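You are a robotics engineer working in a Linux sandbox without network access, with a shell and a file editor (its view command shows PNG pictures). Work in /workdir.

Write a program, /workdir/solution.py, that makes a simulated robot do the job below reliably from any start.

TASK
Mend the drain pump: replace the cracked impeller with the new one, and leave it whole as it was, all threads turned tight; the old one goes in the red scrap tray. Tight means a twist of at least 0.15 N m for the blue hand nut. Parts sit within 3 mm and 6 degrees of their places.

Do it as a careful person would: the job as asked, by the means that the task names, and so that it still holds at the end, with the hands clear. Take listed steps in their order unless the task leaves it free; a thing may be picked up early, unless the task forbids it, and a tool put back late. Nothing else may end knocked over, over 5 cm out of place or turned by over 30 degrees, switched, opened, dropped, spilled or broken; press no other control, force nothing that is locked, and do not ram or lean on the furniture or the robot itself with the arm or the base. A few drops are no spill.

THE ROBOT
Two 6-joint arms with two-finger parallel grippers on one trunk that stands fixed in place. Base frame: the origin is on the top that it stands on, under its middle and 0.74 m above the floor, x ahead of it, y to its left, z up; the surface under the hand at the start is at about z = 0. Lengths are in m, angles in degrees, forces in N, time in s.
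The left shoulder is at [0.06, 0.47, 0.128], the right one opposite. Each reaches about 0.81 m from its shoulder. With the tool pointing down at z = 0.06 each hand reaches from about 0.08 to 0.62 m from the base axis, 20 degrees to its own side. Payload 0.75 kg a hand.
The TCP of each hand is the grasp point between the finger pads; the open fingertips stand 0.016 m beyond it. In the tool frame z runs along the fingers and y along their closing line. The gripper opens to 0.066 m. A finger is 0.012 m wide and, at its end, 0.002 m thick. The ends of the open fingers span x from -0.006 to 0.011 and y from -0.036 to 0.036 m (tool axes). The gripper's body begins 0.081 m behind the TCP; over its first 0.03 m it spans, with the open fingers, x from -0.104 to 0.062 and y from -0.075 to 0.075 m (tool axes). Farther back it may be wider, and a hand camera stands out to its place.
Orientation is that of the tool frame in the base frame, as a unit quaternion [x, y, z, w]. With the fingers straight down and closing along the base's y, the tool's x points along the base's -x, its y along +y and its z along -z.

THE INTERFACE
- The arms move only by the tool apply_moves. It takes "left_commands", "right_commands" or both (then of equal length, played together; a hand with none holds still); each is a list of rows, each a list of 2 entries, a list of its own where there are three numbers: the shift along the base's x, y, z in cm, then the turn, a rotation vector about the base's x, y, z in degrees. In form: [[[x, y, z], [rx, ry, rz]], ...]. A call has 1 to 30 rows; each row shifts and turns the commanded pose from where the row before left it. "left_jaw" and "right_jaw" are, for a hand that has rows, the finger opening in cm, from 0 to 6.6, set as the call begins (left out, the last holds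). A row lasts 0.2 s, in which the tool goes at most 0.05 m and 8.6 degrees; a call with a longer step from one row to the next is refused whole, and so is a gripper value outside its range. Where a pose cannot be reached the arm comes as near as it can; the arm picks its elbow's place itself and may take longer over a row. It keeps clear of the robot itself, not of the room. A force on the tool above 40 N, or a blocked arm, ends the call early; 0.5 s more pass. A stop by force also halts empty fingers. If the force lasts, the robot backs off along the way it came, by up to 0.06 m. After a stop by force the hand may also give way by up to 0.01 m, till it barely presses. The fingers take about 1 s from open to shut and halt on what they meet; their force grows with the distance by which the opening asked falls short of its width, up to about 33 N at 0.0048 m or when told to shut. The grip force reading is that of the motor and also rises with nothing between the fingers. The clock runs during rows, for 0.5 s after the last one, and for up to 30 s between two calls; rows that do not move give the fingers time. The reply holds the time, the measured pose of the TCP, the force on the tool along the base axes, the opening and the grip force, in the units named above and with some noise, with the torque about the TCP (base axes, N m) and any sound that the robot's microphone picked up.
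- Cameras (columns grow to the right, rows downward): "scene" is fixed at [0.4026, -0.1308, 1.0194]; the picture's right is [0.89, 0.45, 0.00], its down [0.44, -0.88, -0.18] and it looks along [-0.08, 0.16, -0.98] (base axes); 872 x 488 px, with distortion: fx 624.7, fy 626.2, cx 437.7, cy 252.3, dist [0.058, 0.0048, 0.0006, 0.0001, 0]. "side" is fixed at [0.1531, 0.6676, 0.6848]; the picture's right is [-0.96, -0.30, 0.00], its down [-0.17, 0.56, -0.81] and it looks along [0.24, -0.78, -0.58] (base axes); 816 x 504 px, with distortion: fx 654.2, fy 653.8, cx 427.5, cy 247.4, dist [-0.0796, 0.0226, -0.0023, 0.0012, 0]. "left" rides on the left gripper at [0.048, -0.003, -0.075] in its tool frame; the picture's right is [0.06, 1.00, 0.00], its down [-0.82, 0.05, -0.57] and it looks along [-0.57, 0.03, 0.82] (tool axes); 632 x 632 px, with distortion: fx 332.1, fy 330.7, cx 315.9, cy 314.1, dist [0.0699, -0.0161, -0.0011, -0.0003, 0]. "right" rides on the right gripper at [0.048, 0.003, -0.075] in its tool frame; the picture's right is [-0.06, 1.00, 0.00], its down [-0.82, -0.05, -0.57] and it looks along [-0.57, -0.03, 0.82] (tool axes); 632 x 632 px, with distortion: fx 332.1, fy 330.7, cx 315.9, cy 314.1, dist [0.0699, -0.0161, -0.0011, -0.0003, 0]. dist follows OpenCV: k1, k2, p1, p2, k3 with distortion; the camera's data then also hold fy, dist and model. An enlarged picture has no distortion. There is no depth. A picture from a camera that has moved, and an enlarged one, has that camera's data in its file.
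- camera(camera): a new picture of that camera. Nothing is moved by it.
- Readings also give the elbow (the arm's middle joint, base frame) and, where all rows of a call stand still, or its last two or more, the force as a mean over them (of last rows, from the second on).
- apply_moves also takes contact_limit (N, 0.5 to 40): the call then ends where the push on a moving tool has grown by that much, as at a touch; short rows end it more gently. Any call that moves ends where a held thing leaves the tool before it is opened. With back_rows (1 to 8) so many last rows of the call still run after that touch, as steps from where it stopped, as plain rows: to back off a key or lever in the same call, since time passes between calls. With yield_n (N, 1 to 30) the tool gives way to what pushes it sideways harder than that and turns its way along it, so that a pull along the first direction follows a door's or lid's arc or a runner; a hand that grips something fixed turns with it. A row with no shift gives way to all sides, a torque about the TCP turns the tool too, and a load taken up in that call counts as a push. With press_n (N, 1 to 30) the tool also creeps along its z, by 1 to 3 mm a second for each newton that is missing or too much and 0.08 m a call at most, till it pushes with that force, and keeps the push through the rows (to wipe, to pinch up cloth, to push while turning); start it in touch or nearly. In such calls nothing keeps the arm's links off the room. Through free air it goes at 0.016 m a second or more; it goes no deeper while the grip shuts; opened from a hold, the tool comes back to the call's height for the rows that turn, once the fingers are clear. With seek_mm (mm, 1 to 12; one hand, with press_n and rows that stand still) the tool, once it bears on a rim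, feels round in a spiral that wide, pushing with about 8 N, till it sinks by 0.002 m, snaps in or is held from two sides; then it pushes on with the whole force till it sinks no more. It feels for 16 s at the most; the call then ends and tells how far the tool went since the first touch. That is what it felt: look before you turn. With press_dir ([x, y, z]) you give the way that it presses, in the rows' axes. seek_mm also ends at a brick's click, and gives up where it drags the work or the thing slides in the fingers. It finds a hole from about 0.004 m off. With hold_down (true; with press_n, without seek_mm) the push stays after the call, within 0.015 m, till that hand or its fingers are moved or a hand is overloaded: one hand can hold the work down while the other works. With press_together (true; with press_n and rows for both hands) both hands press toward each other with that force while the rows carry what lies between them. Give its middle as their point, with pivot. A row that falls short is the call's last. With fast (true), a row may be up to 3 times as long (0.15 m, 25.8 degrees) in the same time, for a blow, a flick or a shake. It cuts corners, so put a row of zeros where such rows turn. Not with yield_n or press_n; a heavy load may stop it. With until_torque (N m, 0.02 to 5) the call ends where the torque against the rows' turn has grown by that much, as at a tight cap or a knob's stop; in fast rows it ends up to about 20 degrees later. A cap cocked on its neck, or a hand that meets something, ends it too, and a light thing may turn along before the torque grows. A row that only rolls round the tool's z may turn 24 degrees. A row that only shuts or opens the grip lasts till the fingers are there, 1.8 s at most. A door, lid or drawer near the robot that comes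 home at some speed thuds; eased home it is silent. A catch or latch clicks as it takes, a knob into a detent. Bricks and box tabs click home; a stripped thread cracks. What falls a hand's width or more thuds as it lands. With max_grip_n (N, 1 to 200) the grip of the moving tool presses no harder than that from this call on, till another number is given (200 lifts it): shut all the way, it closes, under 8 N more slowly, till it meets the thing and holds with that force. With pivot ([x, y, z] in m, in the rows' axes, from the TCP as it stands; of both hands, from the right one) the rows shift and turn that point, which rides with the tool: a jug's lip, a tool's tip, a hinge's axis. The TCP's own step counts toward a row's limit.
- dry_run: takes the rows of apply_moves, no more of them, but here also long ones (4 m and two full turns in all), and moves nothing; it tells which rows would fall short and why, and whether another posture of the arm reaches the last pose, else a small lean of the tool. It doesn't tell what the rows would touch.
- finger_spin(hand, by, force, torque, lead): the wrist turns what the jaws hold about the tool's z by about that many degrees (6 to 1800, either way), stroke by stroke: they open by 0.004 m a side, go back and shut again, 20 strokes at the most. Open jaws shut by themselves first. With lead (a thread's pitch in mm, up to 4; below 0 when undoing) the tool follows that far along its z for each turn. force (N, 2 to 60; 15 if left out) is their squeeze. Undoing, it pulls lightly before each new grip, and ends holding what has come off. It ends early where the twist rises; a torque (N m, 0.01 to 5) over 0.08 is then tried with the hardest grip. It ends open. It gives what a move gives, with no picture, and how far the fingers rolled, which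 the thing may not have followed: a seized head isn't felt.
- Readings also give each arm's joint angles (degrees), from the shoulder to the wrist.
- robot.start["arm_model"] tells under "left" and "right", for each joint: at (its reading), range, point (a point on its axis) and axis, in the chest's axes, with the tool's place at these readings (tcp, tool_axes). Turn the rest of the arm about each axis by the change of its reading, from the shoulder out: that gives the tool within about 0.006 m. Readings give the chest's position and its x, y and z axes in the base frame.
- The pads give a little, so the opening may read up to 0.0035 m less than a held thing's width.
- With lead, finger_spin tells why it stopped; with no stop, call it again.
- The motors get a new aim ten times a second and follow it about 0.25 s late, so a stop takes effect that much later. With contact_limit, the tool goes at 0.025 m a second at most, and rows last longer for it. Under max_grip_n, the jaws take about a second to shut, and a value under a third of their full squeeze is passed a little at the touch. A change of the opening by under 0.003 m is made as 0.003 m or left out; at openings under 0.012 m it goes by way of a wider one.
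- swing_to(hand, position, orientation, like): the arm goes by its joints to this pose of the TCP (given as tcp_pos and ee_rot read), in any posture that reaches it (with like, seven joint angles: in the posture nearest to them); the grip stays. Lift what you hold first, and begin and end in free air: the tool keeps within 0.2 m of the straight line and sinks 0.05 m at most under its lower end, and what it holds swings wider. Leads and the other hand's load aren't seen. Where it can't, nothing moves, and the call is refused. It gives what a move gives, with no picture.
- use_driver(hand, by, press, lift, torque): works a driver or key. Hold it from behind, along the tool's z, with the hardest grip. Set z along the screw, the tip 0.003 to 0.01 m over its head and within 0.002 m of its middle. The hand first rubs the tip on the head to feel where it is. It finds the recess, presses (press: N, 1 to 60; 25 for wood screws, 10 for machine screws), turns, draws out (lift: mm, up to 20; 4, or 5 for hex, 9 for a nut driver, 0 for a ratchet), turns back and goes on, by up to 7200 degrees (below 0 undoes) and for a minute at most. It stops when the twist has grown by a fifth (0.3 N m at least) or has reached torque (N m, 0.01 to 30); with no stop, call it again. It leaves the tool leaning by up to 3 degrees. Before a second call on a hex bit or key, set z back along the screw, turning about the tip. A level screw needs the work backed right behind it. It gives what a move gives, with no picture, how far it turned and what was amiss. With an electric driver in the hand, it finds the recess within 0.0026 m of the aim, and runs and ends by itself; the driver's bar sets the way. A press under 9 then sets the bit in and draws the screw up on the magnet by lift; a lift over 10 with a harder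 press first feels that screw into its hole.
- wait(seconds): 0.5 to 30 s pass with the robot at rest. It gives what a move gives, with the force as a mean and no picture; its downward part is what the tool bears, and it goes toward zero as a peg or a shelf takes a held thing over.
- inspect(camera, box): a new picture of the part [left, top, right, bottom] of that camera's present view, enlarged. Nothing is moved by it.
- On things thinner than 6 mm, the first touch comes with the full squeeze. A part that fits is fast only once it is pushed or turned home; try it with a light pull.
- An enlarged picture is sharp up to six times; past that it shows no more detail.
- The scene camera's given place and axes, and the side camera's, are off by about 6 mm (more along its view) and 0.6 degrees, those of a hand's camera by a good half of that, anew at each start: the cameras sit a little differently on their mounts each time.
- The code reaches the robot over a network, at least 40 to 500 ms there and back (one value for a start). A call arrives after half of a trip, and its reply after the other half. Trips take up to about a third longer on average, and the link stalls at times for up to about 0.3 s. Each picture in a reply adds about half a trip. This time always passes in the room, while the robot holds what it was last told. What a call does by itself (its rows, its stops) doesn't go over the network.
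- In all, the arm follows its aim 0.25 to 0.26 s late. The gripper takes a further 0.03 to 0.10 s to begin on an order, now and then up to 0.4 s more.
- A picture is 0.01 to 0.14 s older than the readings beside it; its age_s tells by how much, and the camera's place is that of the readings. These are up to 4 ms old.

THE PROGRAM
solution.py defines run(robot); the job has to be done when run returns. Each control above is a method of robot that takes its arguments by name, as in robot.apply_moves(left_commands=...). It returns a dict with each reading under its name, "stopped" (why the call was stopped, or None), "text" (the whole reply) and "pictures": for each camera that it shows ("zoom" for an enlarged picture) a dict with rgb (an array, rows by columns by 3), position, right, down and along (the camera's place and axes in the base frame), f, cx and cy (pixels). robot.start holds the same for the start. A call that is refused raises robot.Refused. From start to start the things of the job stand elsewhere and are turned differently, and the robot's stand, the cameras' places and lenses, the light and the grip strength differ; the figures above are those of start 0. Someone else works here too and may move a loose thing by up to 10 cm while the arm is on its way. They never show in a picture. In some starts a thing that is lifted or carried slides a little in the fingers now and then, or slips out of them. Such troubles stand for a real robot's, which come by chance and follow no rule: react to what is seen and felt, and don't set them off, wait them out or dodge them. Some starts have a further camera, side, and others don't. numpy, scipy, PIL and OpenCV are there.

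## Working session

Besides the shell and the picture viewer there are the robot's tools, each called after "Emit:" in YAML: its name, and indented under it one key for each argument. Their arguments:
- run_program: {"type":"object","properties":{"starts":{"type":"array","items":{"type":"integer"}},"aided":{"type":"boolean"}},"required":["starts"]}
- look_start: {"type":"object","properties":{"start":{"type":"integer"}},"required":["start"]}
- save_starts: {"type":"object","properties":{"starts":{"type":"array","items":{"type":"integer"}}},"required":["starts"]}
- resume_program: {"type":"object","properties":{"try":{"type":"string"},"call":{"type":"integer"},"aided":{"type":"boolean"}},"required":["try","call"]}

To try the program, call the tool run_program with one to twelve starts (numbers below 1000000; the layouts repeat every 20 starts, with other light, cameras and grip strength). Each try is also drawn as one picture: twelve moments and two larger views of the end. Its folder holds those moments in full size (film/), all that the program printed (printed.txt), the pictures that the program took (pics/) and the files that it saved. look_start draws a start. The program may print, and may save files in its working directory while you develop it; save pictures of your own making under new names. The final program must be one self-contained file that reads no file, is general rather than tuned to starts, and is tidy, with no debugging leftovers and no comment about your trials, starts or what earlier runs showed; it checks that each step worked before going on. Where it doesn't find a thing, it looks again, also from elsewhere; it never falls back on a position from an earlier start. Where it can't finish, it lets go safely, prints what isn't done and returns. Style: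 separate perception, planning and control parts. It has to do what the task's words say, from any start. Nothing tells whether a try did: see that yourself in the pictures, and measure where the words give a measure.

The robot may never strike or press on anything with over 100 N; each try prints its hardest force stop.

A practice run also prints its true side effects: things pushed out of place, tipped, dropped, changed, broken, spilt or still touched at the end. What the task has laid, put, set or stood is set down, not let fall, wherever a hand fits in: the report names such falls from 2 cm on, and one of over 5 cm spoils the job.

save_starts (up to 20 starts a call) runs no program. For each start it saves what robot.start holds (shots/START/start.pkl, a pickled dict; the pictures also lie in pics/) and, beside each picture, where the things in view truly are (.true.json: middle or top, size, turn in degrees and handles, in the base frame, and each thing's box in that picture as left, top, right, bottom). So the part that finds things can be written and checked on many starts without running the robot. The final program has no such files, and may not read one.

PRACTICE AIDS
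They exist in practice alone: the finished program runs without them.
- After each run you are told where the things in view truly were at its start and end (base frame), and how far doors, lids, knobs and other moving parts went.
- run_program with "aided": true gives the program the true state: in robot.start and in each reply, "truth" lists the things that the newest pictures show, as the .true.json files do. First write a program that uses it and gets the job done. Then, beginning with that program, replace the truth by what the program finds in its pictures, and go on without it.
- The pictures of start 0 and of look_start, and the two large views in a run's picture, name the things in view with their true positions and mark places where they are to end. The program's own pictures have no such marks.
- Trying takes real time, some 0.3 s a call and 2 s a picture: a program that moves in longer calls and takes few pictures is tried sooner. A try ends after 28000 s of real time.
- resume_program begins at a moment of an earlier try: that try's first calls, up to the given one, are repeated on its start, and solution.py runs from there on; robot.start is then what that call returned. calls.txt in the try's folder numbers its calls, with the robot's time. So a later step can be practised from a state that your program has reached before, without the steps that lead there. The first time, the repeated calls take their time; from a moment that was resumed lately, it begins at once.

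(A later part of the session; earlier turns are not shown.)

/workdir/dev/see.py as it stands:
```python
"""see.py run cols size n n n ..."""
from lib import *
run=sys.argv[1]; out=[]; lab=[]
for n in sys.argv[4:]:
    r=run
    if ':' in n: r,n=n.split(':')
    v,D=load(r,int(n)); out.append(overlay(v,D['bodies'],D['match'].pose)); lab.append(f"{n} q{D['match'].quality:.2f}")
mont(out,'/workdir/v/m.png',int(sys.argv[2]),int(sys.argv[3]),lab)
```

Emit:
run_program:
  starts: [0,1,2,3,4,5,6,7,8,9,10,11]
  aided: true

```text
start 0: the program ran to its end; ended at 544 s after 342 calls; force stops 0; side effects: none; picture: runs/025_start0/film.png
truly, at the start (base frame, m): new impeller middle [0.47, -0.011, 0.014], turned -56.0 degrees; fluff sieve middle [0.33, 0.05, 0.103], turned -90.0 degrees; pump cover middle [0.33, 0.05, 0.121], turned -90.0 degrees; blue hand nut middle [0.33, 0.116, 0.113], turned -90.0 degrees; blue hand nut middle [0.33, -0.016, 0.113], turned -90.0 degrees; red scrap tray top [0.441, -0.142, 0.003], turned -90.0 degrees; red scrap tray middle [0.441, -0.142, 0.018], turned -90.0 degrees
truly, at the end (base frame, m): new impeller middle [0.48, -0.015, 0.014], turned -55.0 degrees; fluff sieve middle [0.244, 0.228, 0.015], turned -89.0 degrees; pump cover middle [0.444, 0.217, 0.027], turned -90.0 degrees; blue hand nut middle [0.142, 0.107, 0.013], turned -93.0 degrees; blue hand nut middle [0.243, -0.128, 0.013], turned 142.0 degrees; cracked impeller middle [0.447, -0.141, 0.018], turned -121.0 degrees; red scrap tray top [0.441, -0.142, 0.003], turned -90.0 degrees; red scrap tray middle [0.441, -0.142, 0.018], turned -90.0 degrees; leaflet middle [0.687, 0.11, 0.133], turned -84.0 degrees
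266 Trying again: the new impeller isn't where it was.
284 Trying again: the new impeller isn't where it was.
302 Trying again: the new impeller isn't where it was.
320 Trying again: the new impeller isn't where it was.
338 Trying again: the new impeller isn't where it was.
342   File "solution.py", line 1432, in run
  File "solution.py", line 1334, in attempt
 1432, in run
    job.attempt(step,*arguments)
    ~~~~~~~~~~~^^^^^^^^^^^^^^^^^
  File "solution.py", line 1334, in attempt
    raise Setback("too many setbacks")
<run_path>.Setback: too many setbacks

start 1: the program ran to its end; ended at 1010 s after 703 calls; force stops 0; side effects: none; picture: runs/025_start1/film.png
truly, at the start (base frame, m): new impeller middle [0.227, -0.075, 0.014], turned 140.0 degrees; fluff sieve middle [0.33, 0.05, 0.103], turned -90.0 degrees; pump cover middle [0.33, 0.05, 0.121], turned -90.0 degrees; blue hand nut middle [0.33, 0.116, 0.113], turned -90.0 degrees; blue hand nut middle [0.33, -0.016, 0.113], turned -90.0 degrees; red scrap tray top [0.417, -0.151, 0.003], turned 41.0 degrees; red scrap tray middle [0.417, -0.151, 0.018], turned 41.0 degrees
truly, at the end (base frame, m): new impeller middle [0.33, 0.05, 0.092], turned 150.0 degrees; fluff sieve middle [0.33, 0.05, 0.103], turned -68.0 degrees; pump cover middle [0.331, 0.05, 0.121], turned -90.0 degrees; blue hand nut middle [0.425, 0.225, 0.013], turned -106.0 degrees; blue hand nut middle [0.33, -0.016, 0.113], turned 122.0 degrees; cracked impeller middle [0.42, -0.149, 0.018], turned -90.0 degrees; red scrap tray top [0.417, -0.151, 0.003], turned 41.0 degrees; red scrap tray middle [0.417, -0.151, 0.018], turned 41.0 degrees; leaflet middle [0.657, -0.02, 0.133], turned -83.0 degrees
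278 Trying again: the new impeller isn't where it was.
292 Trying again: the new impeller isn't where it was.
575 Trying again: the hand nut doesn't sit on its place.
607 Trying again: the hand nut doesn't sit on its place.
638 Trying again: the hand nut doesn't sit on its place.
667 Trying again: the hand nut doesn't sit on its place.
699 Trying again: the hand nut doesn't sit on its place.
703   File "solution.py", line 1432, in run
  File "solution.py", line 1334, in attempt
 1432, in run
    job.attempt(step,*arguments)
    ~~~~~~~~~~~^^^^^^^^^^^^^^^^^
  File "solution.py", line 1334, in attempt
    raise Setback("too many setbacks")
<run_path>.Setback: too many setbacks

start 2: the program ran to its end; ended at 18 s after 13 calls; force stops 0; side effects: none; picture: runs/025_start2/film.png
truly, at the start (base frame, m): new impeller middle [0.097, -0.111, 0.014], turned 160.0 degrees; fluff sieve middle [0.28, 0.05, 0.103], turned -90.0 degrees; pump cover middle [0.28, 0.05, 0.121], turned -90.0 degrees; blue hand nut middle [0.28, 0.116, 0.113], turned -90.0 degrees; blue hand nut middle [0.28, -0.016, 0.113], turned -90.0 degrees; red scrap tray top [0.28, -0.29, 0.003], turned -90.0 degrees; red scrap tray middle [0.28, -0.29, 0.018], turned -90.0 degrees; leaflet middle [0.66, 0.094, 0.133], turned -88.0 degrees
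truly, at the end (base frame, m): new impeller middle [0.097, -0.111, 0.014], turned 160.0 degrees; fluff sieve middle [0.28, 0.05, 0.103], turned -90.0 degrees; pump cover middle [0.28, 0.05, 0.121], turned -90.0 degrees; blue hand nut middle [0.28, 0.116, 0.113], turned -90.0 degrees; blue hand nut middle [0.28, -0.016, 0.113], turned -90.0 degrees; red scrap tray top [0.28, -0.29, 0.003], turned -90.0 degrees; red scrap tray middle [0.28, -0.29, 0.018], turned -90.0 degrees; leaflet middle [0.66, 0.094, 0.133], turned -88.0 degrees
10 Trying again: the pump isn't where the scene camera shows it.
13  File "solution.py", line 1330, in attempt
  File "solution.py", line 1071, in survey
  File "solution.py", line 848, in apply_moves
  File "solution.py", line 1432, in run
  File "solution.py", line 1333, in attempt
  File "solution.py", line 1324, in recover
  File "solution.py", line 1017, in set_jaws
  File "solution.py", line 938, in send
  File "solution.py", line 850, in apply_moves
 File "solution.py", line 850, in apply_moves
    raise Setback(f"a move was refused ({refusal})") from refusal
<run_path>.Setback: a move was refused (6.610000000000001 is not a number from 0 to 6.6)

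start 3: the program ran to its end; ended at 912 s after 609 calls; force stops 0; side effects: none; picture: runs/025_start3/film.png
truly, at the start (base frame, m): new impeller middle [0.179, 0.103, 0.014], turned 162.0 degrees; fluff sieve middle [0.28, 0.1, 0.103], turned -90.0 degrees; pump cover middle [0.28, 0.1, 0.121], turned -90.0 degrees; blue hand nut middle [0.28, 0.166, 0.113], turned -90.0 degrees; blue hand nut middle [0.28, 0.034, 0.113], turned -90.0 degrees; red scrap tray top [0.232, -0.122, 0.003], turned 74.0 degrees; red scrap tray middle [0.232, -0.122, 0.018], turned 74.0 degrees; leaflet middle [0.611, 0.158, 0.133], turned -102.0 degrees
truly, at the end (base frame, m): new impeller middle [0.28, 0.099, 0.092], turned 150.0 degrees; fluff sieve middle [0.279, 0.101, 0.103], turned -75.0 degrees; pump cover middle [0.28, 0.099, 0.121], turned -91.0 degrees; blue hand nut middle [0.291, 0.303, 0.013], turned -109.0 degrees; blue hand nut middle [0.28, 0.034, 0.113], turned -126.0 degrees; cracked impeller middle [0.23, -0.121, 0.018], turned -135.0 degrees; red scrap tray top [0.232, -0.122, 0.003], turned 74.0 degrees; red scrap tray middle [0.232, -0.122, 0.018], turned 74.0 degrees; leaflet middle [0.611, 0.158, 0.133], turned -102.0 degrees
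492 Trying again: the hand nut doesn't sit on its place.
520 Trying again: the hand nut doesn't sit on its place.
549 Trying again: the hand nut doesn't sit on its place.
577 Trying again: the hand nut doesn't sit on its place.
605 Trying again: the hand nut doesn't sit on its place.
609   File "solution.py", line 1432, in run
  File "solution.py", line 1334, in attempt
 1432, in run
    job.attempt(step,*arguments)
    ~~~~~~~~~~~^^^^^^^^^^^^^^^^^
  File "solution.py", line 1334, in attempt
    raise Setback("too many setbacks")
<run_path>.Setback: too many setbacks

start 4: the program ran to its end; ended at 813 s after 654 calls; force stops 0; side effects: none; picture: runs/025_start4/film.png
truly, at the start (base frame, m): new impeller middle [0.406, -0.033, 0.014], turned -80.0 degrees; fluff sieve middle [0.33, 0.05, 0.103], turned -90.0 degrees; pump cover middle [0.33, 0.05, 0.121], turned -90.0 degrees; blue hand nut middle [0.33, 0.116, 0.113], turned -90.0 degrees; blue hand nut middle [0.33, -0.016, 0.113], turned -90.0 degrees; red scrap tray top [0.261, -0.156, 0.003], turned 116.0 degrees; red scrap tray middle [0.261, -0.156, 0.018], turned 116.0 degrees; leaflet middle [0.604, 0.085, 0.133], turned -87.0 degrees
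truly, at the end (base frame, m): new impeller middle [0.33, 0.05, 0.092], turned -149.0 degrees; fluff sieve middle [0.33, 0.049, 0.103], turned -88.0 degrees; pump cover middle [0.331, 0.05, 0.121], turned -90.0 degrees; blue hand nut middle [0.33, 0.116, 0.113], turned -113.0 degrees; blue hand nut middle [0.156, -0.04, 0.013], turned 143.0 degrees; cracked impeller middle [0.262, -0.158, 0.018], turned -123.0 degrees; red scrap tray top [0.261, -0.156, 0.003], turned 116.0 degrees; leaflet middle [0.604, 0.085, 0.133], turned -87.0 degrees; red scrap tray middle [0.261, -0.156, 0.018], turned 116.0 degrees
522 Trying again: the hand nut doesn't sit on its place.
553 Trying again: the hand nut doesn't sit on its place.
584 Trying again: the hand nut doesn't sit on its place.
617 Trying again: the hand nut doesn't sit on its place.
650 Trying again: the hand nut doesn't sit on its place.
654   File "solution.py", line 1432, in run
  File "solution.py", line 1334, in attempt
 1432, in run
    job.attempt(step,*arguments)
    ~~~~~~~~~~~^^^^^^^^^^^^^^^^^
  File "solution.py", line 1334, in attempt
    raise Setback("too many setbacks")
<run_path>.Setback: too many setbacks

start 5: the program ran to its end; ended at 912 s after 647 calls; force stops 0; side effects: none; picture: runs/025_start5/film.png
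truly, at the start (base frame, m): new impeller middle [0.169, -0.043, 0.014], turned -121.0 degrees; fluff sieve middle [0.28, 0.1, 0.103], turned -90.0 degrees; pump cover middle [0.28, 0.1, 0.121], turned -90.0 degrees; blue hand nut middle [0.28, 0.166, 0.113], turned -90.0 degrees; blue hand nut middle [0.28, 0.034, 0.113], turned -90.0 degrees; red scrap tray top [0.28, -0.24, 0.003], turned -90.0 degrees; red scrap tray middle [0.28, -0.24, 0.018], turned -90.0 degrees; leaflet middle [0.571, 0.014, 0.133], turned -95.0 degrees
truly, at the end (base frame, m): new impeller middle [0.281, 0.1, 0.092], turned -150.0 degrees; fluff sieve middle [0.281, 0.1, 0.103], turned 90.0 degrees; pump cover middle [0.281, 0.099, 0.121], turned -90.0 degrees; blue hand nut middle [0.366, 0.281, 0.013], turned -102.0 degrees; blue hand nut middle [0.28, 0.034, 0.113], turned -92.0 degrees; cracked impeller middle [0.283, -0.243, 0.018], turned -153.0 degrees; red scrap tray top [0.28, -0.24, 0.003], turned -90.0 degrees; leaflet middle [0.571, 0.014, 0.133], turned -95.0 degrees; red scrap tray middle [0.28, -0.24, 0.018], turned -90.0 degrees
235 Trying again: the pump doesn't show clearly.
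307 Trying again: the sieve isn't where it was.
524 Trying again: the hand nut doesn't sit on its place.
556 Trying again: the hand nut doesn't sit on its place.
589 Trying again: the hand nut doesn't sit on its place.
617 Trying again: the hand nut doesn't sit on its place.
643 Trying again: the hand nut doesn't sit on its place.
647   File "solution.py", line 1432, in run
  File "solution.py", line 1334, in attempt
 1432, in run
    job.attempt(step,*arguments)
    ~~~~~~~~~~~^^^^^^^^^^^^^^^^^
  File "solution.py", line 1334, in attempt
    raise Setback("too many setbacks")
<run_path>.Setback: too many setbacks

start 6: the program ran to its end; ended at 115 s after 62 calls; force stops 0; side effects: none; picture: runs/025_start6/film.png
truly, at the start (base frame, m): new impeller middle [0.237, -0.052, 0.014], turned 159.0 degrees; fluff sieve middle [0.33, 0.0, 0.103], turned -90.0 degrees; pump cover middle [0.33, 0.0, 0.121], turned -90.0 degrees; blue hand nut middle [0.33, 0.066, 0.113], turned -90.0 degrees; blue hand nut middle [0.33, -0.066, 0.113], turned -90.0 degrees; red scrap tray top [0.439, -0.184, 0.003], turned -97.0 degrees; red scrap tray middle [0.439, -0.184, 0.018], turned -97.0 degrees; leaflet middle [0.677, 0.112, 0.133], turned -88.0 degrees
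truly, at the end (base frame, m): new impeller middle [0.237, -0.052, 0.014], turned 159.0 degrees; fluff sieve middle [0.33, 0.0, 0.103], turned -90.0 degrees; pump cover middle [0.33, 0.0, 0.121], turned -90.0 degrees; blue hand nut middle [0.33, 0.066, 0.113], turned -90.0 degrees; blue hand nut middle [0.33, -0.066, 0.113], turned -90.0 degrees; red scrap tray top [0.439, -0.184, 0.003], turned -97.0 degrees; red scrap tray middle [0.439, -0.184, 0.018], turned -97.0 degrees; leaflet middle [0.677, 0.112, 0.133], turned -88.0 degrees
10 Trying again: the pump isn't where the scene camera shows it.
22 Trying again: the pump isn't where the scene camera shows it.
34 Trying again: the pump isn't where the scene camera shows it.
46 Trying again: the pump isn't where the scene camera shows it.
58 Trying again: the pump isn't where the scene camera shows it.
62   File "solution.py", line 1432, in run
  File "solution.py", line 1334, in attempt
 1432, in run
    job.attempt(step,*arguments)
    ~~~~~~~~~~~^^^^^^^^^^^^^^^^^
  File "solution.py", line 1334, in attempt
    raise Setback("too many setbacks")
<run_path>.Setback: too many setbacks

start 7: the program ran to its end; ended at 401 s after 291 calls; force stops 0; side effects: none; picture: runs/025_start7/film.png
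truly, at the start (base frame, m): new impeller middle [0.409, 0.072, 0.014], turned -115.0 degrees; fluff sieve middle [0.28, 0.1, 0.103], turned -90.0 degrees; pump cover middle [0.28, 0.1, 0.121], turned -90.0 degrees; blue hand nut middle [0.28, 0.166, 0.113], turned -90.0 degrees; blue hand nut middle [0.28, 0.034, 0.113], turned -90.0 degrees; red scrap tray top [0.28, -0.24, 0.003], turned -90.0 degrees; red scrap tray middle [0.28, -0.24, 0.018], turned -90.0 degrees; leaflet middle [0.596, 0.177, 0.133], turned -95.0 degrees
truly, at the end (base frame, m): new impeller middle [0.409, 0.072, 0.014], turned -115.0 degrees; fluff sieve middle [0.132, 0.06, 0.015], turned -90.0 degrees; pump cover middle [0.264, 0.319, 0.027], turned -90.0 degrees; blue hand nut middle [0.114, 0.2, 0.013], turned -74.0 degrees; blue hand nut middle [0.364, 0.277, 0.013], turned -74.0 degrees; cracked impeller middle [0.28, 0.1, 0.092], turned -90.0 degrees; red scrap tray top [0.28, -0.24, 0.003], turned -90.0 degrees; leaflet middle [0.596, 0.177, 0.133], turned -95.0 degrees; red scrap tray middle [0.28, -0.24, 0.018], turned -90.0 degrees
10 Trying again: the pump isn't where the scene camera shows it.
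22 Trying again: the pump isn't where the scene camera shows it.
255 Trying again: the pump doesn't show clearly.
263 Trying again: the pump doesn't show clearly.
271 Trying again: the pump doesn't show clearly.
279 Trying again: the pump doesn't show clearly.
287 Trying again: the pump doesn't show clearly.
291   File "solution.py", line 1432, in run
  File "solution.py", line 1334, in attempt
 1432, in run
    job.attempt(step,*arguments)
    ~~~~~~~~~~~^^^^^^^^^^^^^^^^^
  File "solution.py", line 1334, in attempt
    raise Setback("too many setbacks")
<run_path>.Setback: too many setbacks

start 8: the program ran to its end; ended at 83 s after 62 calls; force stops 0; side effects: none; picture: runs/025_start8/film.png
truly, at the start (base frame, m): new impeller middle [0.1, 0.106, 0.014], turned -21.0 degrees; fluff sieve middle [0.23, 0.1, 0.103], turned -90.0 degrees; pump cover middle [0.23, 0.1, 0.121], turned -90.0 degrees; blue hand nut middle [0.23, 0.166, 0.113], turned -90.0 degrees; blue hand nut middle [0.23, 0.034, 0.113], turned -90.0 degrees; red scrap tray top [0.23, -0.24, 0.003], turned -90.0 degrees; leaflet middle [0.48, 0.2, 0.133], turned -104.0 degrees; red scrap tray middle [0.23, -0.24, 0.018], turned -90.0 degrees
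truly, at the end (base frame, m): new impeller middle [0.1, 0.106, 0.014], turned -21.0 degrees; fluff sieve middle [0.23, 0.1, 0.103], turned -90.0 degrees; pump cover middle [0.23, 0.1, 0.121], turned -90.0 degrees; blue hand nut middle [0.23, 0.166, 0.113], turned -90.0 degrees; blue hand nut middle [0.23, 0.034, 0.113], turned -90.0 degrees; red scrap tray top [0.23, -0.24, 0.003], turned -90.0 degrees; leaflet middle [0.48, 0.2, 0.133], turned -104.0 degrees; red scrap tray middle [0.23, -0.24, 0.018], turned -90.0 degrees
10 Trying again: the pump isn't where the scene camera shows it.
22 Trying again: the pump isn't where the scene camera shows it.
34 Trying again: the pump isn't where the scene camera shows it.
46 Trying again: the pump isn't where the scene camera shows it.
58 Trying again: the pump isn't where the scene camera shows it.
62   File "solution.py", line 1432, in run
  File "solution.py", line 1334, in attempt
 1432, in run
    job.attempt(step,*arguments)
    ~~~~~~~~~~~^^^^^^^^^^^^^^^^^
  File "solution.py", line 1334, in attempt
    raise Setback("too many setbacks")
<run_path>.Setback: too many setbacks

start 9: the program ran to its end; ended at 1273 s after 862 calls; force stops 0; side effects: none; picture: runs/025_start9/film.png
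truly, at the start (base frame, m): new impeller middle [0.292, -0.039, 0.014], turned -57.0 degrees; fluff sieve middle [0.28, 0.1, 0.103], turned -90.0 degrees; pump cover middle [0.28, 0.1, 0.121], turned -90.0 degrees; blue hand nut middle [0.28, 0.166, 0.113], turned -90.0 degrees; blue hand nut middle [0.28, 0.034, 0.113], turned -90.0 degrees; red scrap tray top [0.28, -0.24, 0.003], turned -90.0 degrees; red scrap tray middle [0.28, -0.24, 0.018], turned -90.0 degrees; leaflet middle [0.607, 0.159, 0.133], turned -101.0 degrees
truly, at the end (base frame, m): new impeller middle [0.28, 0.1, 0.092], turned -32.0 degrees; fluff sieve middle [0.28, 0.1, 0.103], turned -91.0 degrees; pump cover middle [0.281, 0.1, 0.121], turned -90.0 degrees; blue hand nut middle [0.28, 0.166, 0.113], turned -126.0 degrees; blue hand nut middle [0.28, 0.034, 0.113], turned -99.0 degrees; cracked impeller middle [0.278, -0.245, 0.018], turned -151.0 degrees; red scrap tray top [0.28, -0.24, 0.003], turned -90.0 degrees; red scrap tray middle [0.28, -0.24, 0.018], turned -90.0 degrees; leaflet middle [0.607, 0.159, 0.133], turned -101.0 degrees
462 Trying again: the hand nut doesn't sit on its place.
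495 Trying again: the hand nut doesn't sit on its place.
530 Trying again: the hand nut doesn't sit on its place.
558 Trying again: the hand nut doesn't sit on its place.
718 Trying again: the hand nut doesn't sit on its place.
755 Trying again: the hand nut doesn't sit on its place.
793 Trying again: the hand nut doesn't sit on its place.
827 Trying again: the hand nut doesn't sit on its place.
858 Trying again: the hand nut doesn't sit on its place.
862   File "solution.py", line 1432, in run
  File "solution.py", line 1334, in attempt
 1432, in run
    job.attempt(step,*arguments)
    ~~~~~~~~~~~^^^^^^^^^^^^^^^^^
  File "solution.py", line 1334, in attempt
    raise Setback("too many setbacks")
<run_path>.Setback: too many setbacks

start 10: the program ran to its end; ended at 1237 s after 818 calls; force stops 0; side effects: none; picture: runs/025_start10/film.png
truly, at the start (base frame, m): new impeller middle [0.391, 0.104, 0.014], turned 138.0 degrees; fluff sieve middle [0.28, 0.1, 0.103], turned -90.0 degrees; pump cover middle [0.28, 0.1, 0.121], turned -90.0 degrees; blue hand nut middle [0.28, 0.166, 0.113], turned -90.0 degrees; blue hand nut middle [0.28, 0.034, 0.113], turned -90.0 degrees; red scrap tray top [0.28, -0.24, 0.003], turned -90.0 degrees; red scrap tray middle [0.28, -0.24, 0.018], turned -90.0 degrees; leaflet middle [0.605, -0.023, 0.133], turned -97.0 degrees
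truly, at the end (base frame, m): new impeller middle [0.28, 0.099, 0.092], turned -90.0 degrees; fluff sieve middle [0.28, 0.1, 0.103], turned -37.0 degrees; pump cover middle [0.282, 0.1, 0.121], turned -60.0 degrees; blue hand nut middle [0.28, 0.166, 0.113], turned 167.0 degrees; blue hand nut middle [0.107, 0.187, 0.013], turned -73.0 degrees; cracked impeller middle [0.283, -0.243, 0.018], turned -151.0 degrees; red scrap tray top [0.28, -0.24, 0.003], turned -90.0 degrees; red scrap tray middle [0.28, -0.24, 0.018], turned -90.0 degrees; leaflet middle [0.605, -0.023, 0.133], turned -97.0 degrees
250 Trying again: a move was refused (row 24 steps farther than a row can; nothing moved).
453 Trying again: the hand nut doesn't sit on its place.
500 Trying again: the hand nut doesn't sit on its place.
559 Trying again: the hand nut doesn't sit on its place.
686 Trying again: the hand nut doesn't sit on its place.
714 Trying again: the hand nut doesn't sit on its place.
744 Trying again: the hand nut doesn't sit on its place.
777 Trying again: the hand nut doesn't sit on its place.
814 Trying again: the hand nut doesn't sit on its place.
818   File "solution.py", line 1432, in run
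  File "solution.py", line 1334, in attempt
 1432, in run
    job.attempt(step,*arguments)
    ~~~~~~~~~~~^^^^^^^^^^^^^^^^^
  File "solution.py", line 1334, in attempt
    raise Setback("too many setbacks")
<run_path>.Setback: too many setbacks

start 11: the program ran to its end; ended at 101 s after 62 calls; force stops 0; side effects: none; picture: runs/025_start11/film.png
truly, at the start (base frame, m): new impeller middle [0.155, 0.133, 0.014], turned 165.0 degrees; fluff sieve middle [0.28, 0.1, 0.103], turned -90.0 degrees; pump cover middle [0.28, 0.1, 0.121], turned -90.0 degrees; blue hand nut middle [0.28, 0.166, 0.113], turned -90.0 degrees; blue hand nut middle [0.28, 0.034, 0.113], turned -90.0 degrees; red scrap tray top [0.28, -0.24, 0.003], turned -90.0 degrees; red scrap tray middle [0.28, -0.24, 0.018], turned -90.0 degrees; leaflet middle [0.62, -0.031, 0.133], turned -79.0 degrees
truly, at the end (base frame, m): new impeller middle [0.155, 0.133, 0.014], turned 165.0 degrees; fluff sieve middle [0.28, 0.1, 0.103], turned -90.0 degrees; pump cover middle [0.28, 0.1, 0.121], turned -90.0 degrees; blue hand nut middle [0.28, 0.166, 0.113], turned -90.0 degrees; blue hand nut middle [0.28, 0.034, 0.113], turned -90.0 degrees; red scrap tray top [0.28, -0.24, 0.003], turned -90.0 degrees; red scrap tray middle [0.28, -0.24, 0.018], turned -90.0 degrees; leaflet middle [0.62, -0.031, 0.133], turned -79.0 degrees
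10 Trying again: the pump isn't where the scene camera shows it.
22 Trying again: the pump isn't where the scene camera shows it.
34 Trying again: the pump isn't where the scene camera shows it.
46 Trying again: the pump isn't where the scene camera shows it.
58 Trying again: the pump isn't where the scene camera shows it.
62   File "solution.py", line 1432, in run
  File "solution.py", line 1334, in attempt
 1432, in run
    job.attempt(step,*arguments)
    ~~~~~~~~~~~^^^^^^^^^^^^^^^^^
  File "solution.py", line 1334, in attempt
    raise Setback("too many setbacks")
<run_path>.Setback: too many setbacks
```

```bash
cd /workdir; for k in 2 6 8 11 7; do echo "-- $k"; head -14 runs/025_start$k/log.txt | cut -c1-200; done; python3 dev/see.py 025_start2 4 480 6 025_start6:6 025_start8:6 025_start11:6 025_start7:6 025_start0:6 025_start9:6 025_start10:6
```

```text
-- 2
   0    0.0 === step 0
   0    0.0 > survey
   0    0.0   > look_at_scene
   2    4.4     travel left [290.1 469.8 300. ] lean[0. 0.] yaw0 miss [-0.1  1.  -1. ] bias [ 0.6 -0.4  0.4 -0.7 -0.3  0.5]
   4    8.5     travel right [ 290.1 -470.2  300. ] lean[0. 0.] yaw0 miss [-0.4 -0.2  0.1] bias [ 0.  -0.5  0.1 -0.6  0.5  0. ]
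   6    8.5   search#0 ? 1 q=1.00 n=174 d [ 6.5 -4.  -7. ] [-0.2 -0.4 -0.5] at [291.3 465.7 298. ]
   7    8.5   search#1 ? 1 q=1.00 n=174 d [ 3.8 -1.  -5.6] [ 0.1 -0.1  0.1] at [ 288.3 -471.4  301.5]
   7    8.5   search#2 PUMP 4 q=0.94 n=1281 d [4.1 0.4 2.8] [-0.2  0.1  0. ] at [286.1  48.4   2.8]
   7    8.5   search#3 PUMP 4 q=0.48 n=1156 d [12.2  0.2  4.3] [ -0.1   0.  169.2] at [36.2 94.2  4.3]
   7    8.5   search#4 PUMP 4 q=0.53 n=1141 d [10.8  9.9  5.8] [  0.1   0.  -99.7] at [732.8 -80.1   5.8]
   7    8.5   search#5 PUMP 4 q=0.31 n=1175 d [ -9.4 -13.1  -3.1] [ -0.1   0.1 -81.5] at [-57.4 434.9  -3.1]
   9   16.7   travel left [286.1  48.4 195. ] lean[0. 0.] yaw0 miss [ 0.2 -2.2  0.8] bias [-0.1 -0.7 -1.5 -0.1  1.1 -0.1]
  10   16.7   search#6 PUMP 4 q=0.43 n=975 d [-14.8   1.1 -10. ] [-0.4  1.5  9.4] at [271.4  49.5  -7.3]
  10   16.7 !! Trying again: the pump isn't where the scene camera shows it.
-- 6
   0    0.0 === step 0
   0    0.0 > survey
   0    0.0   > look_at_scene
   2    5.0     travel left [290.  469.7 300. ] lean[0. 0.] yaw0 miss [ 0.9  1.3 -3.7] bias [-0.3 -0.2 -0.5 -0.5  0.2 -0.5]
   4    9.8     travel right [ 290.  -470.3  300. ] lean[0. 0.] yaw0 miss [ 2.6 -0.9 -5.1] bias [ 0.  -0.6 -0.3 -0.4  0.2 -0. ]
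   6    9.8   search#0 ? 1 q=1.00 n=174 d [ 8.2 -1.4 -9.2] [-0.4 -0.4 -0.3] at [295.6 469.6 293.7]
   7    9.8   search#1 ? 1 q=0.99 n=174 d [ 6.9 -0.4 -6.9] [ 0.2 -0.7  0.3] at [ 295.2 -471.3  294.9]
   7    9.8   search#2 PUMP 4 q=0.94 n=1137 d [ 5.5  1.4 -3.3] [  0.3   0.3 179.5] at [315.5 -12.6  -3.3]
   7    9.8   search#3 PUMP 4 q=0.29 n=1208 d [-15.6  14.1  -6.3] [0.  0.  1.4] at [ 78.4 458.1  -6.3]
   7    9.8   search#4 PUMP 4 q=0.45 n=1117 d [  3.1 -23.7  -0.6] [ -0.   -0.1 148.3] at [725.1 296.3  -0.6]
   7    9.8   search#5 PUMP 4 q=0.51 n=1027 d [20.2  8.9  7.3] [  -0.1    0.  -119.7] at [742.2 -83.1   7.3]
   9   20.7   travel right [315.5 -12.6 195. ] lean[0. 0.] yaw0 miss [ 1.5  1.5 -1. ] bias [ 0.1 -2.  -0.1 -0.1  0.3  0.1]
  10   20.7   search#6 PUMP 4 q=0.45 n=947 d [16.8  5.3  8.9] [-0.2 -0.8  7.7] at [332.3  -7.3   5.6]
  10   20.7 !! Trying again: the pump isn't where the scene camera shows it.
-- 8
   0    0.0 === step 0
   0    0.0 > survey
   0    0.0   > look_at_scene
   2    3.6     travel left [290.1 470.1 300. ] lean[0. 0.] yaw0 miss [ 2.   0.4 -4.1] bias [-0.2 -0.5 -0.6 -0.5  0.7 -0.2]
   4    5.9     travel right [ 290.1 -469.9  300. ] lean[0. 0.] yaw0 miss [-0.7 -0.2 -0.9] bias [-0.  -0.6  0.   0.1  0.5  0.1]
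   6    5.9   search#0 ? 1 q=1.00 n=174 d [ 3.7  0.4 -9.5] [-0.3 -0.3  0.4] at [291.9 471.7 293.5]
   7    5.9   search#1 ? 1 q=1.00 n=174 d [ 7.8 -2.9 -7.8] [-0.1 -0.1  0.2] at [ 292.5 -472.1  297.6]
   7    5.9   search#2 PUMP 4 q=0.31 n=1201 d [  8.4 -15.7  -5.4] [ -0.  -0. -92.] at [-25.6 432.3  -5.4]
   7    5.9   search#3 PUMP 4 q=0.88 n=1082 d [1.3 4.5 1.6] [ 0.1 -0.  -0.4] at [235.3 112.5   1.6]
   7    5.9   search#4 PUMP 4 q=0.31 n=1199 d [-20.4 -23.1  -7. ] [ 0.   0.  38.6] at [115.6 432.9  -7. ]
   7    5.9   search#5 PUMP 4 q=0.55 n=1132 d [-13.   -9.6  -3.5] [  0.    0.1 -39.2] at [593.  450.4  -3.5]
   9   14.6   travel left [235.3 112.5 195. ] lean[0. 0.] yaw0 miss [-0.5 -1.2  1.6] bias [ 0.  -1.4 -0.3  0.2  0.5  0.2]
  10   14.6   search#6 PUMP 4 q=0.36 n=900 d [-16.1 -13.3  -9.7] [  -1.9    1.4 -167.8] at [219.3  99.2  -8.1]
  10   14.6 !! Trying again: the pump isn't where the scene camera shows it.
-- 11
   0    0.0 === step 0
   0    0.0 > survey
   0    0.0   > look_at_scene
   2    4.2     travel left [290.  470.1 300. ] lean[0. 0.] yaw0 miss [-0.4  0.7 -1. ] bias [-0.3 -0.4 -0.5 -0.3  0.5 -0.4]
   4    8.9     travel right [ 290.  -469.9  300. ] lean[0. 0.] yaw0 miss [ 2.  -0.2 -3.5] bias [ 0.3 -0.4 -0.5 -0.6  0.3  0.2]
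   6    8.9   search#0 ? 1 q=1.00 n=174 d [ 2.3 -0.  -9. ] [-0.1 -0.2  0. ] at [287.3 470.8 297.9]
   7    8.9   search#1 ? 1 q=1.00 n=174 d [ 5.8 -1.2 -6.2] [ 0.4 -0.2  0.3] at [ 293.6 -470.9  297. ]
   7    8.9   search#2 PUMP 4 q=0.94 n=1201 d [2.9 2.  0.2] [-0.1  0.  -0.4] at [286.9 100.    0.2]
   7    8.9   search#3 PUMP 4 q=0.23 n=1099 d [ 7.3 -1.3  1.1] [  0.2   0.  177.4] at [ -26.7 -525.3    1.1]
   7    8.9   search#4 PUMP 4 q=0.17 n=1273 d [ -9.9 -25.7   3. ] [  0.   -0.  -61.6] at [  66.1 -599.7    3. ]
   7    8.9   search#5 PUMP 4 q=0.53 n=1167 d [-1.1 -7.5  1.4] [  0.   -0.1 108.5] at [726.9 160.5   1.4]
   9   18.9   travel left [286.9 100.  195. ] lean[0. 0.] yaw0 miss [ 1.4 -1.7 -0.9] bias [ 0.  -1.2 -0.5  0.2  0.5 -0.1]
  10   18.9   search#6 PUMP 4 q=0.44 n=827 d [-13.3  -1.7  -5.8] [-0.1  0.6 11.4] at [273.6  98.3  -5.7]
  10   18.9 !! Trying again: the pump isn't where the scene camera shows it.
-- 7
   0    0.0 === step 0
   0    0.0 > survey
   0    0.0   > look_at_scene
   2    3.9     travel left [290.1 469.9 300. ] lean[0. 0.] yaw0 miss [-1.   0.4  0.2] bias [-0.2 -0.5  0.2 -0.4  0.3 -0.4]
   4    8.4     travel right [ 290.1 -470.1  300. ] lean[0. 0.] yaw0 miss [-0.8 -0.4 -0.8] bias [ 0.3 -0.4  0.  -0.5  0.1  0. ]
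   6    8.4   search#0 ? 1 q=1.00 n=174 d [  7.8   0.4 -10.3] [-0.4 -0.5 -0.4] at [291.4 471.1 294.9]
   7    8.4   search#1 ? 1 q=1.00 n=174 d [ 4.  -1.3 -6.4] [ 0.1 -0.3  0.3] at [ 288.  -471.6  299.3]
   7    8.4   search#2 PUMP 4 q=0.92 n=1239 d [ 4.1  0.8 -1.3] [-0.2  0.1 -0.4] at [282.1  96.8  -1.3]
   7    8.4   search#3 PUMP 4 q=0.26 n=1143 d [-15.9  20.2  -5. ] [   0.1    0.  -176.5] at [ 94.1 476.2  -5. ]
   7    8.4   search#4 PUMP 4 q=0.24 n=954 d [17.9  7.8  5. ] [   0.    0. -150.] at [ 31.9 475.8   5. ]
   7    8.4   search#5 PUMP 4 q=0.13 n=1154 d [ -9.7 -17.4  -2.2] [ 0.   0.  50.5] at [ 366.3 -535.4   -2.2]
   9   17.3   travel left [282.1  96.8 195. ] lean[0. 0.] yaw0 miss [ 0.4  0.3 -1.6] bias [-0.  -1.3 -1.   0.   0.9 -0.2]
  10   17.3   search#6 PUMP 4 q=0.44 n=933 d [ -8.6 -16.1  -4.3] [-0.8 -0.4 12.8] at [273.5  80.7  -5.6]
  10   17.3 !! Trying again: the pump isn't where the scene camera shows it.
```

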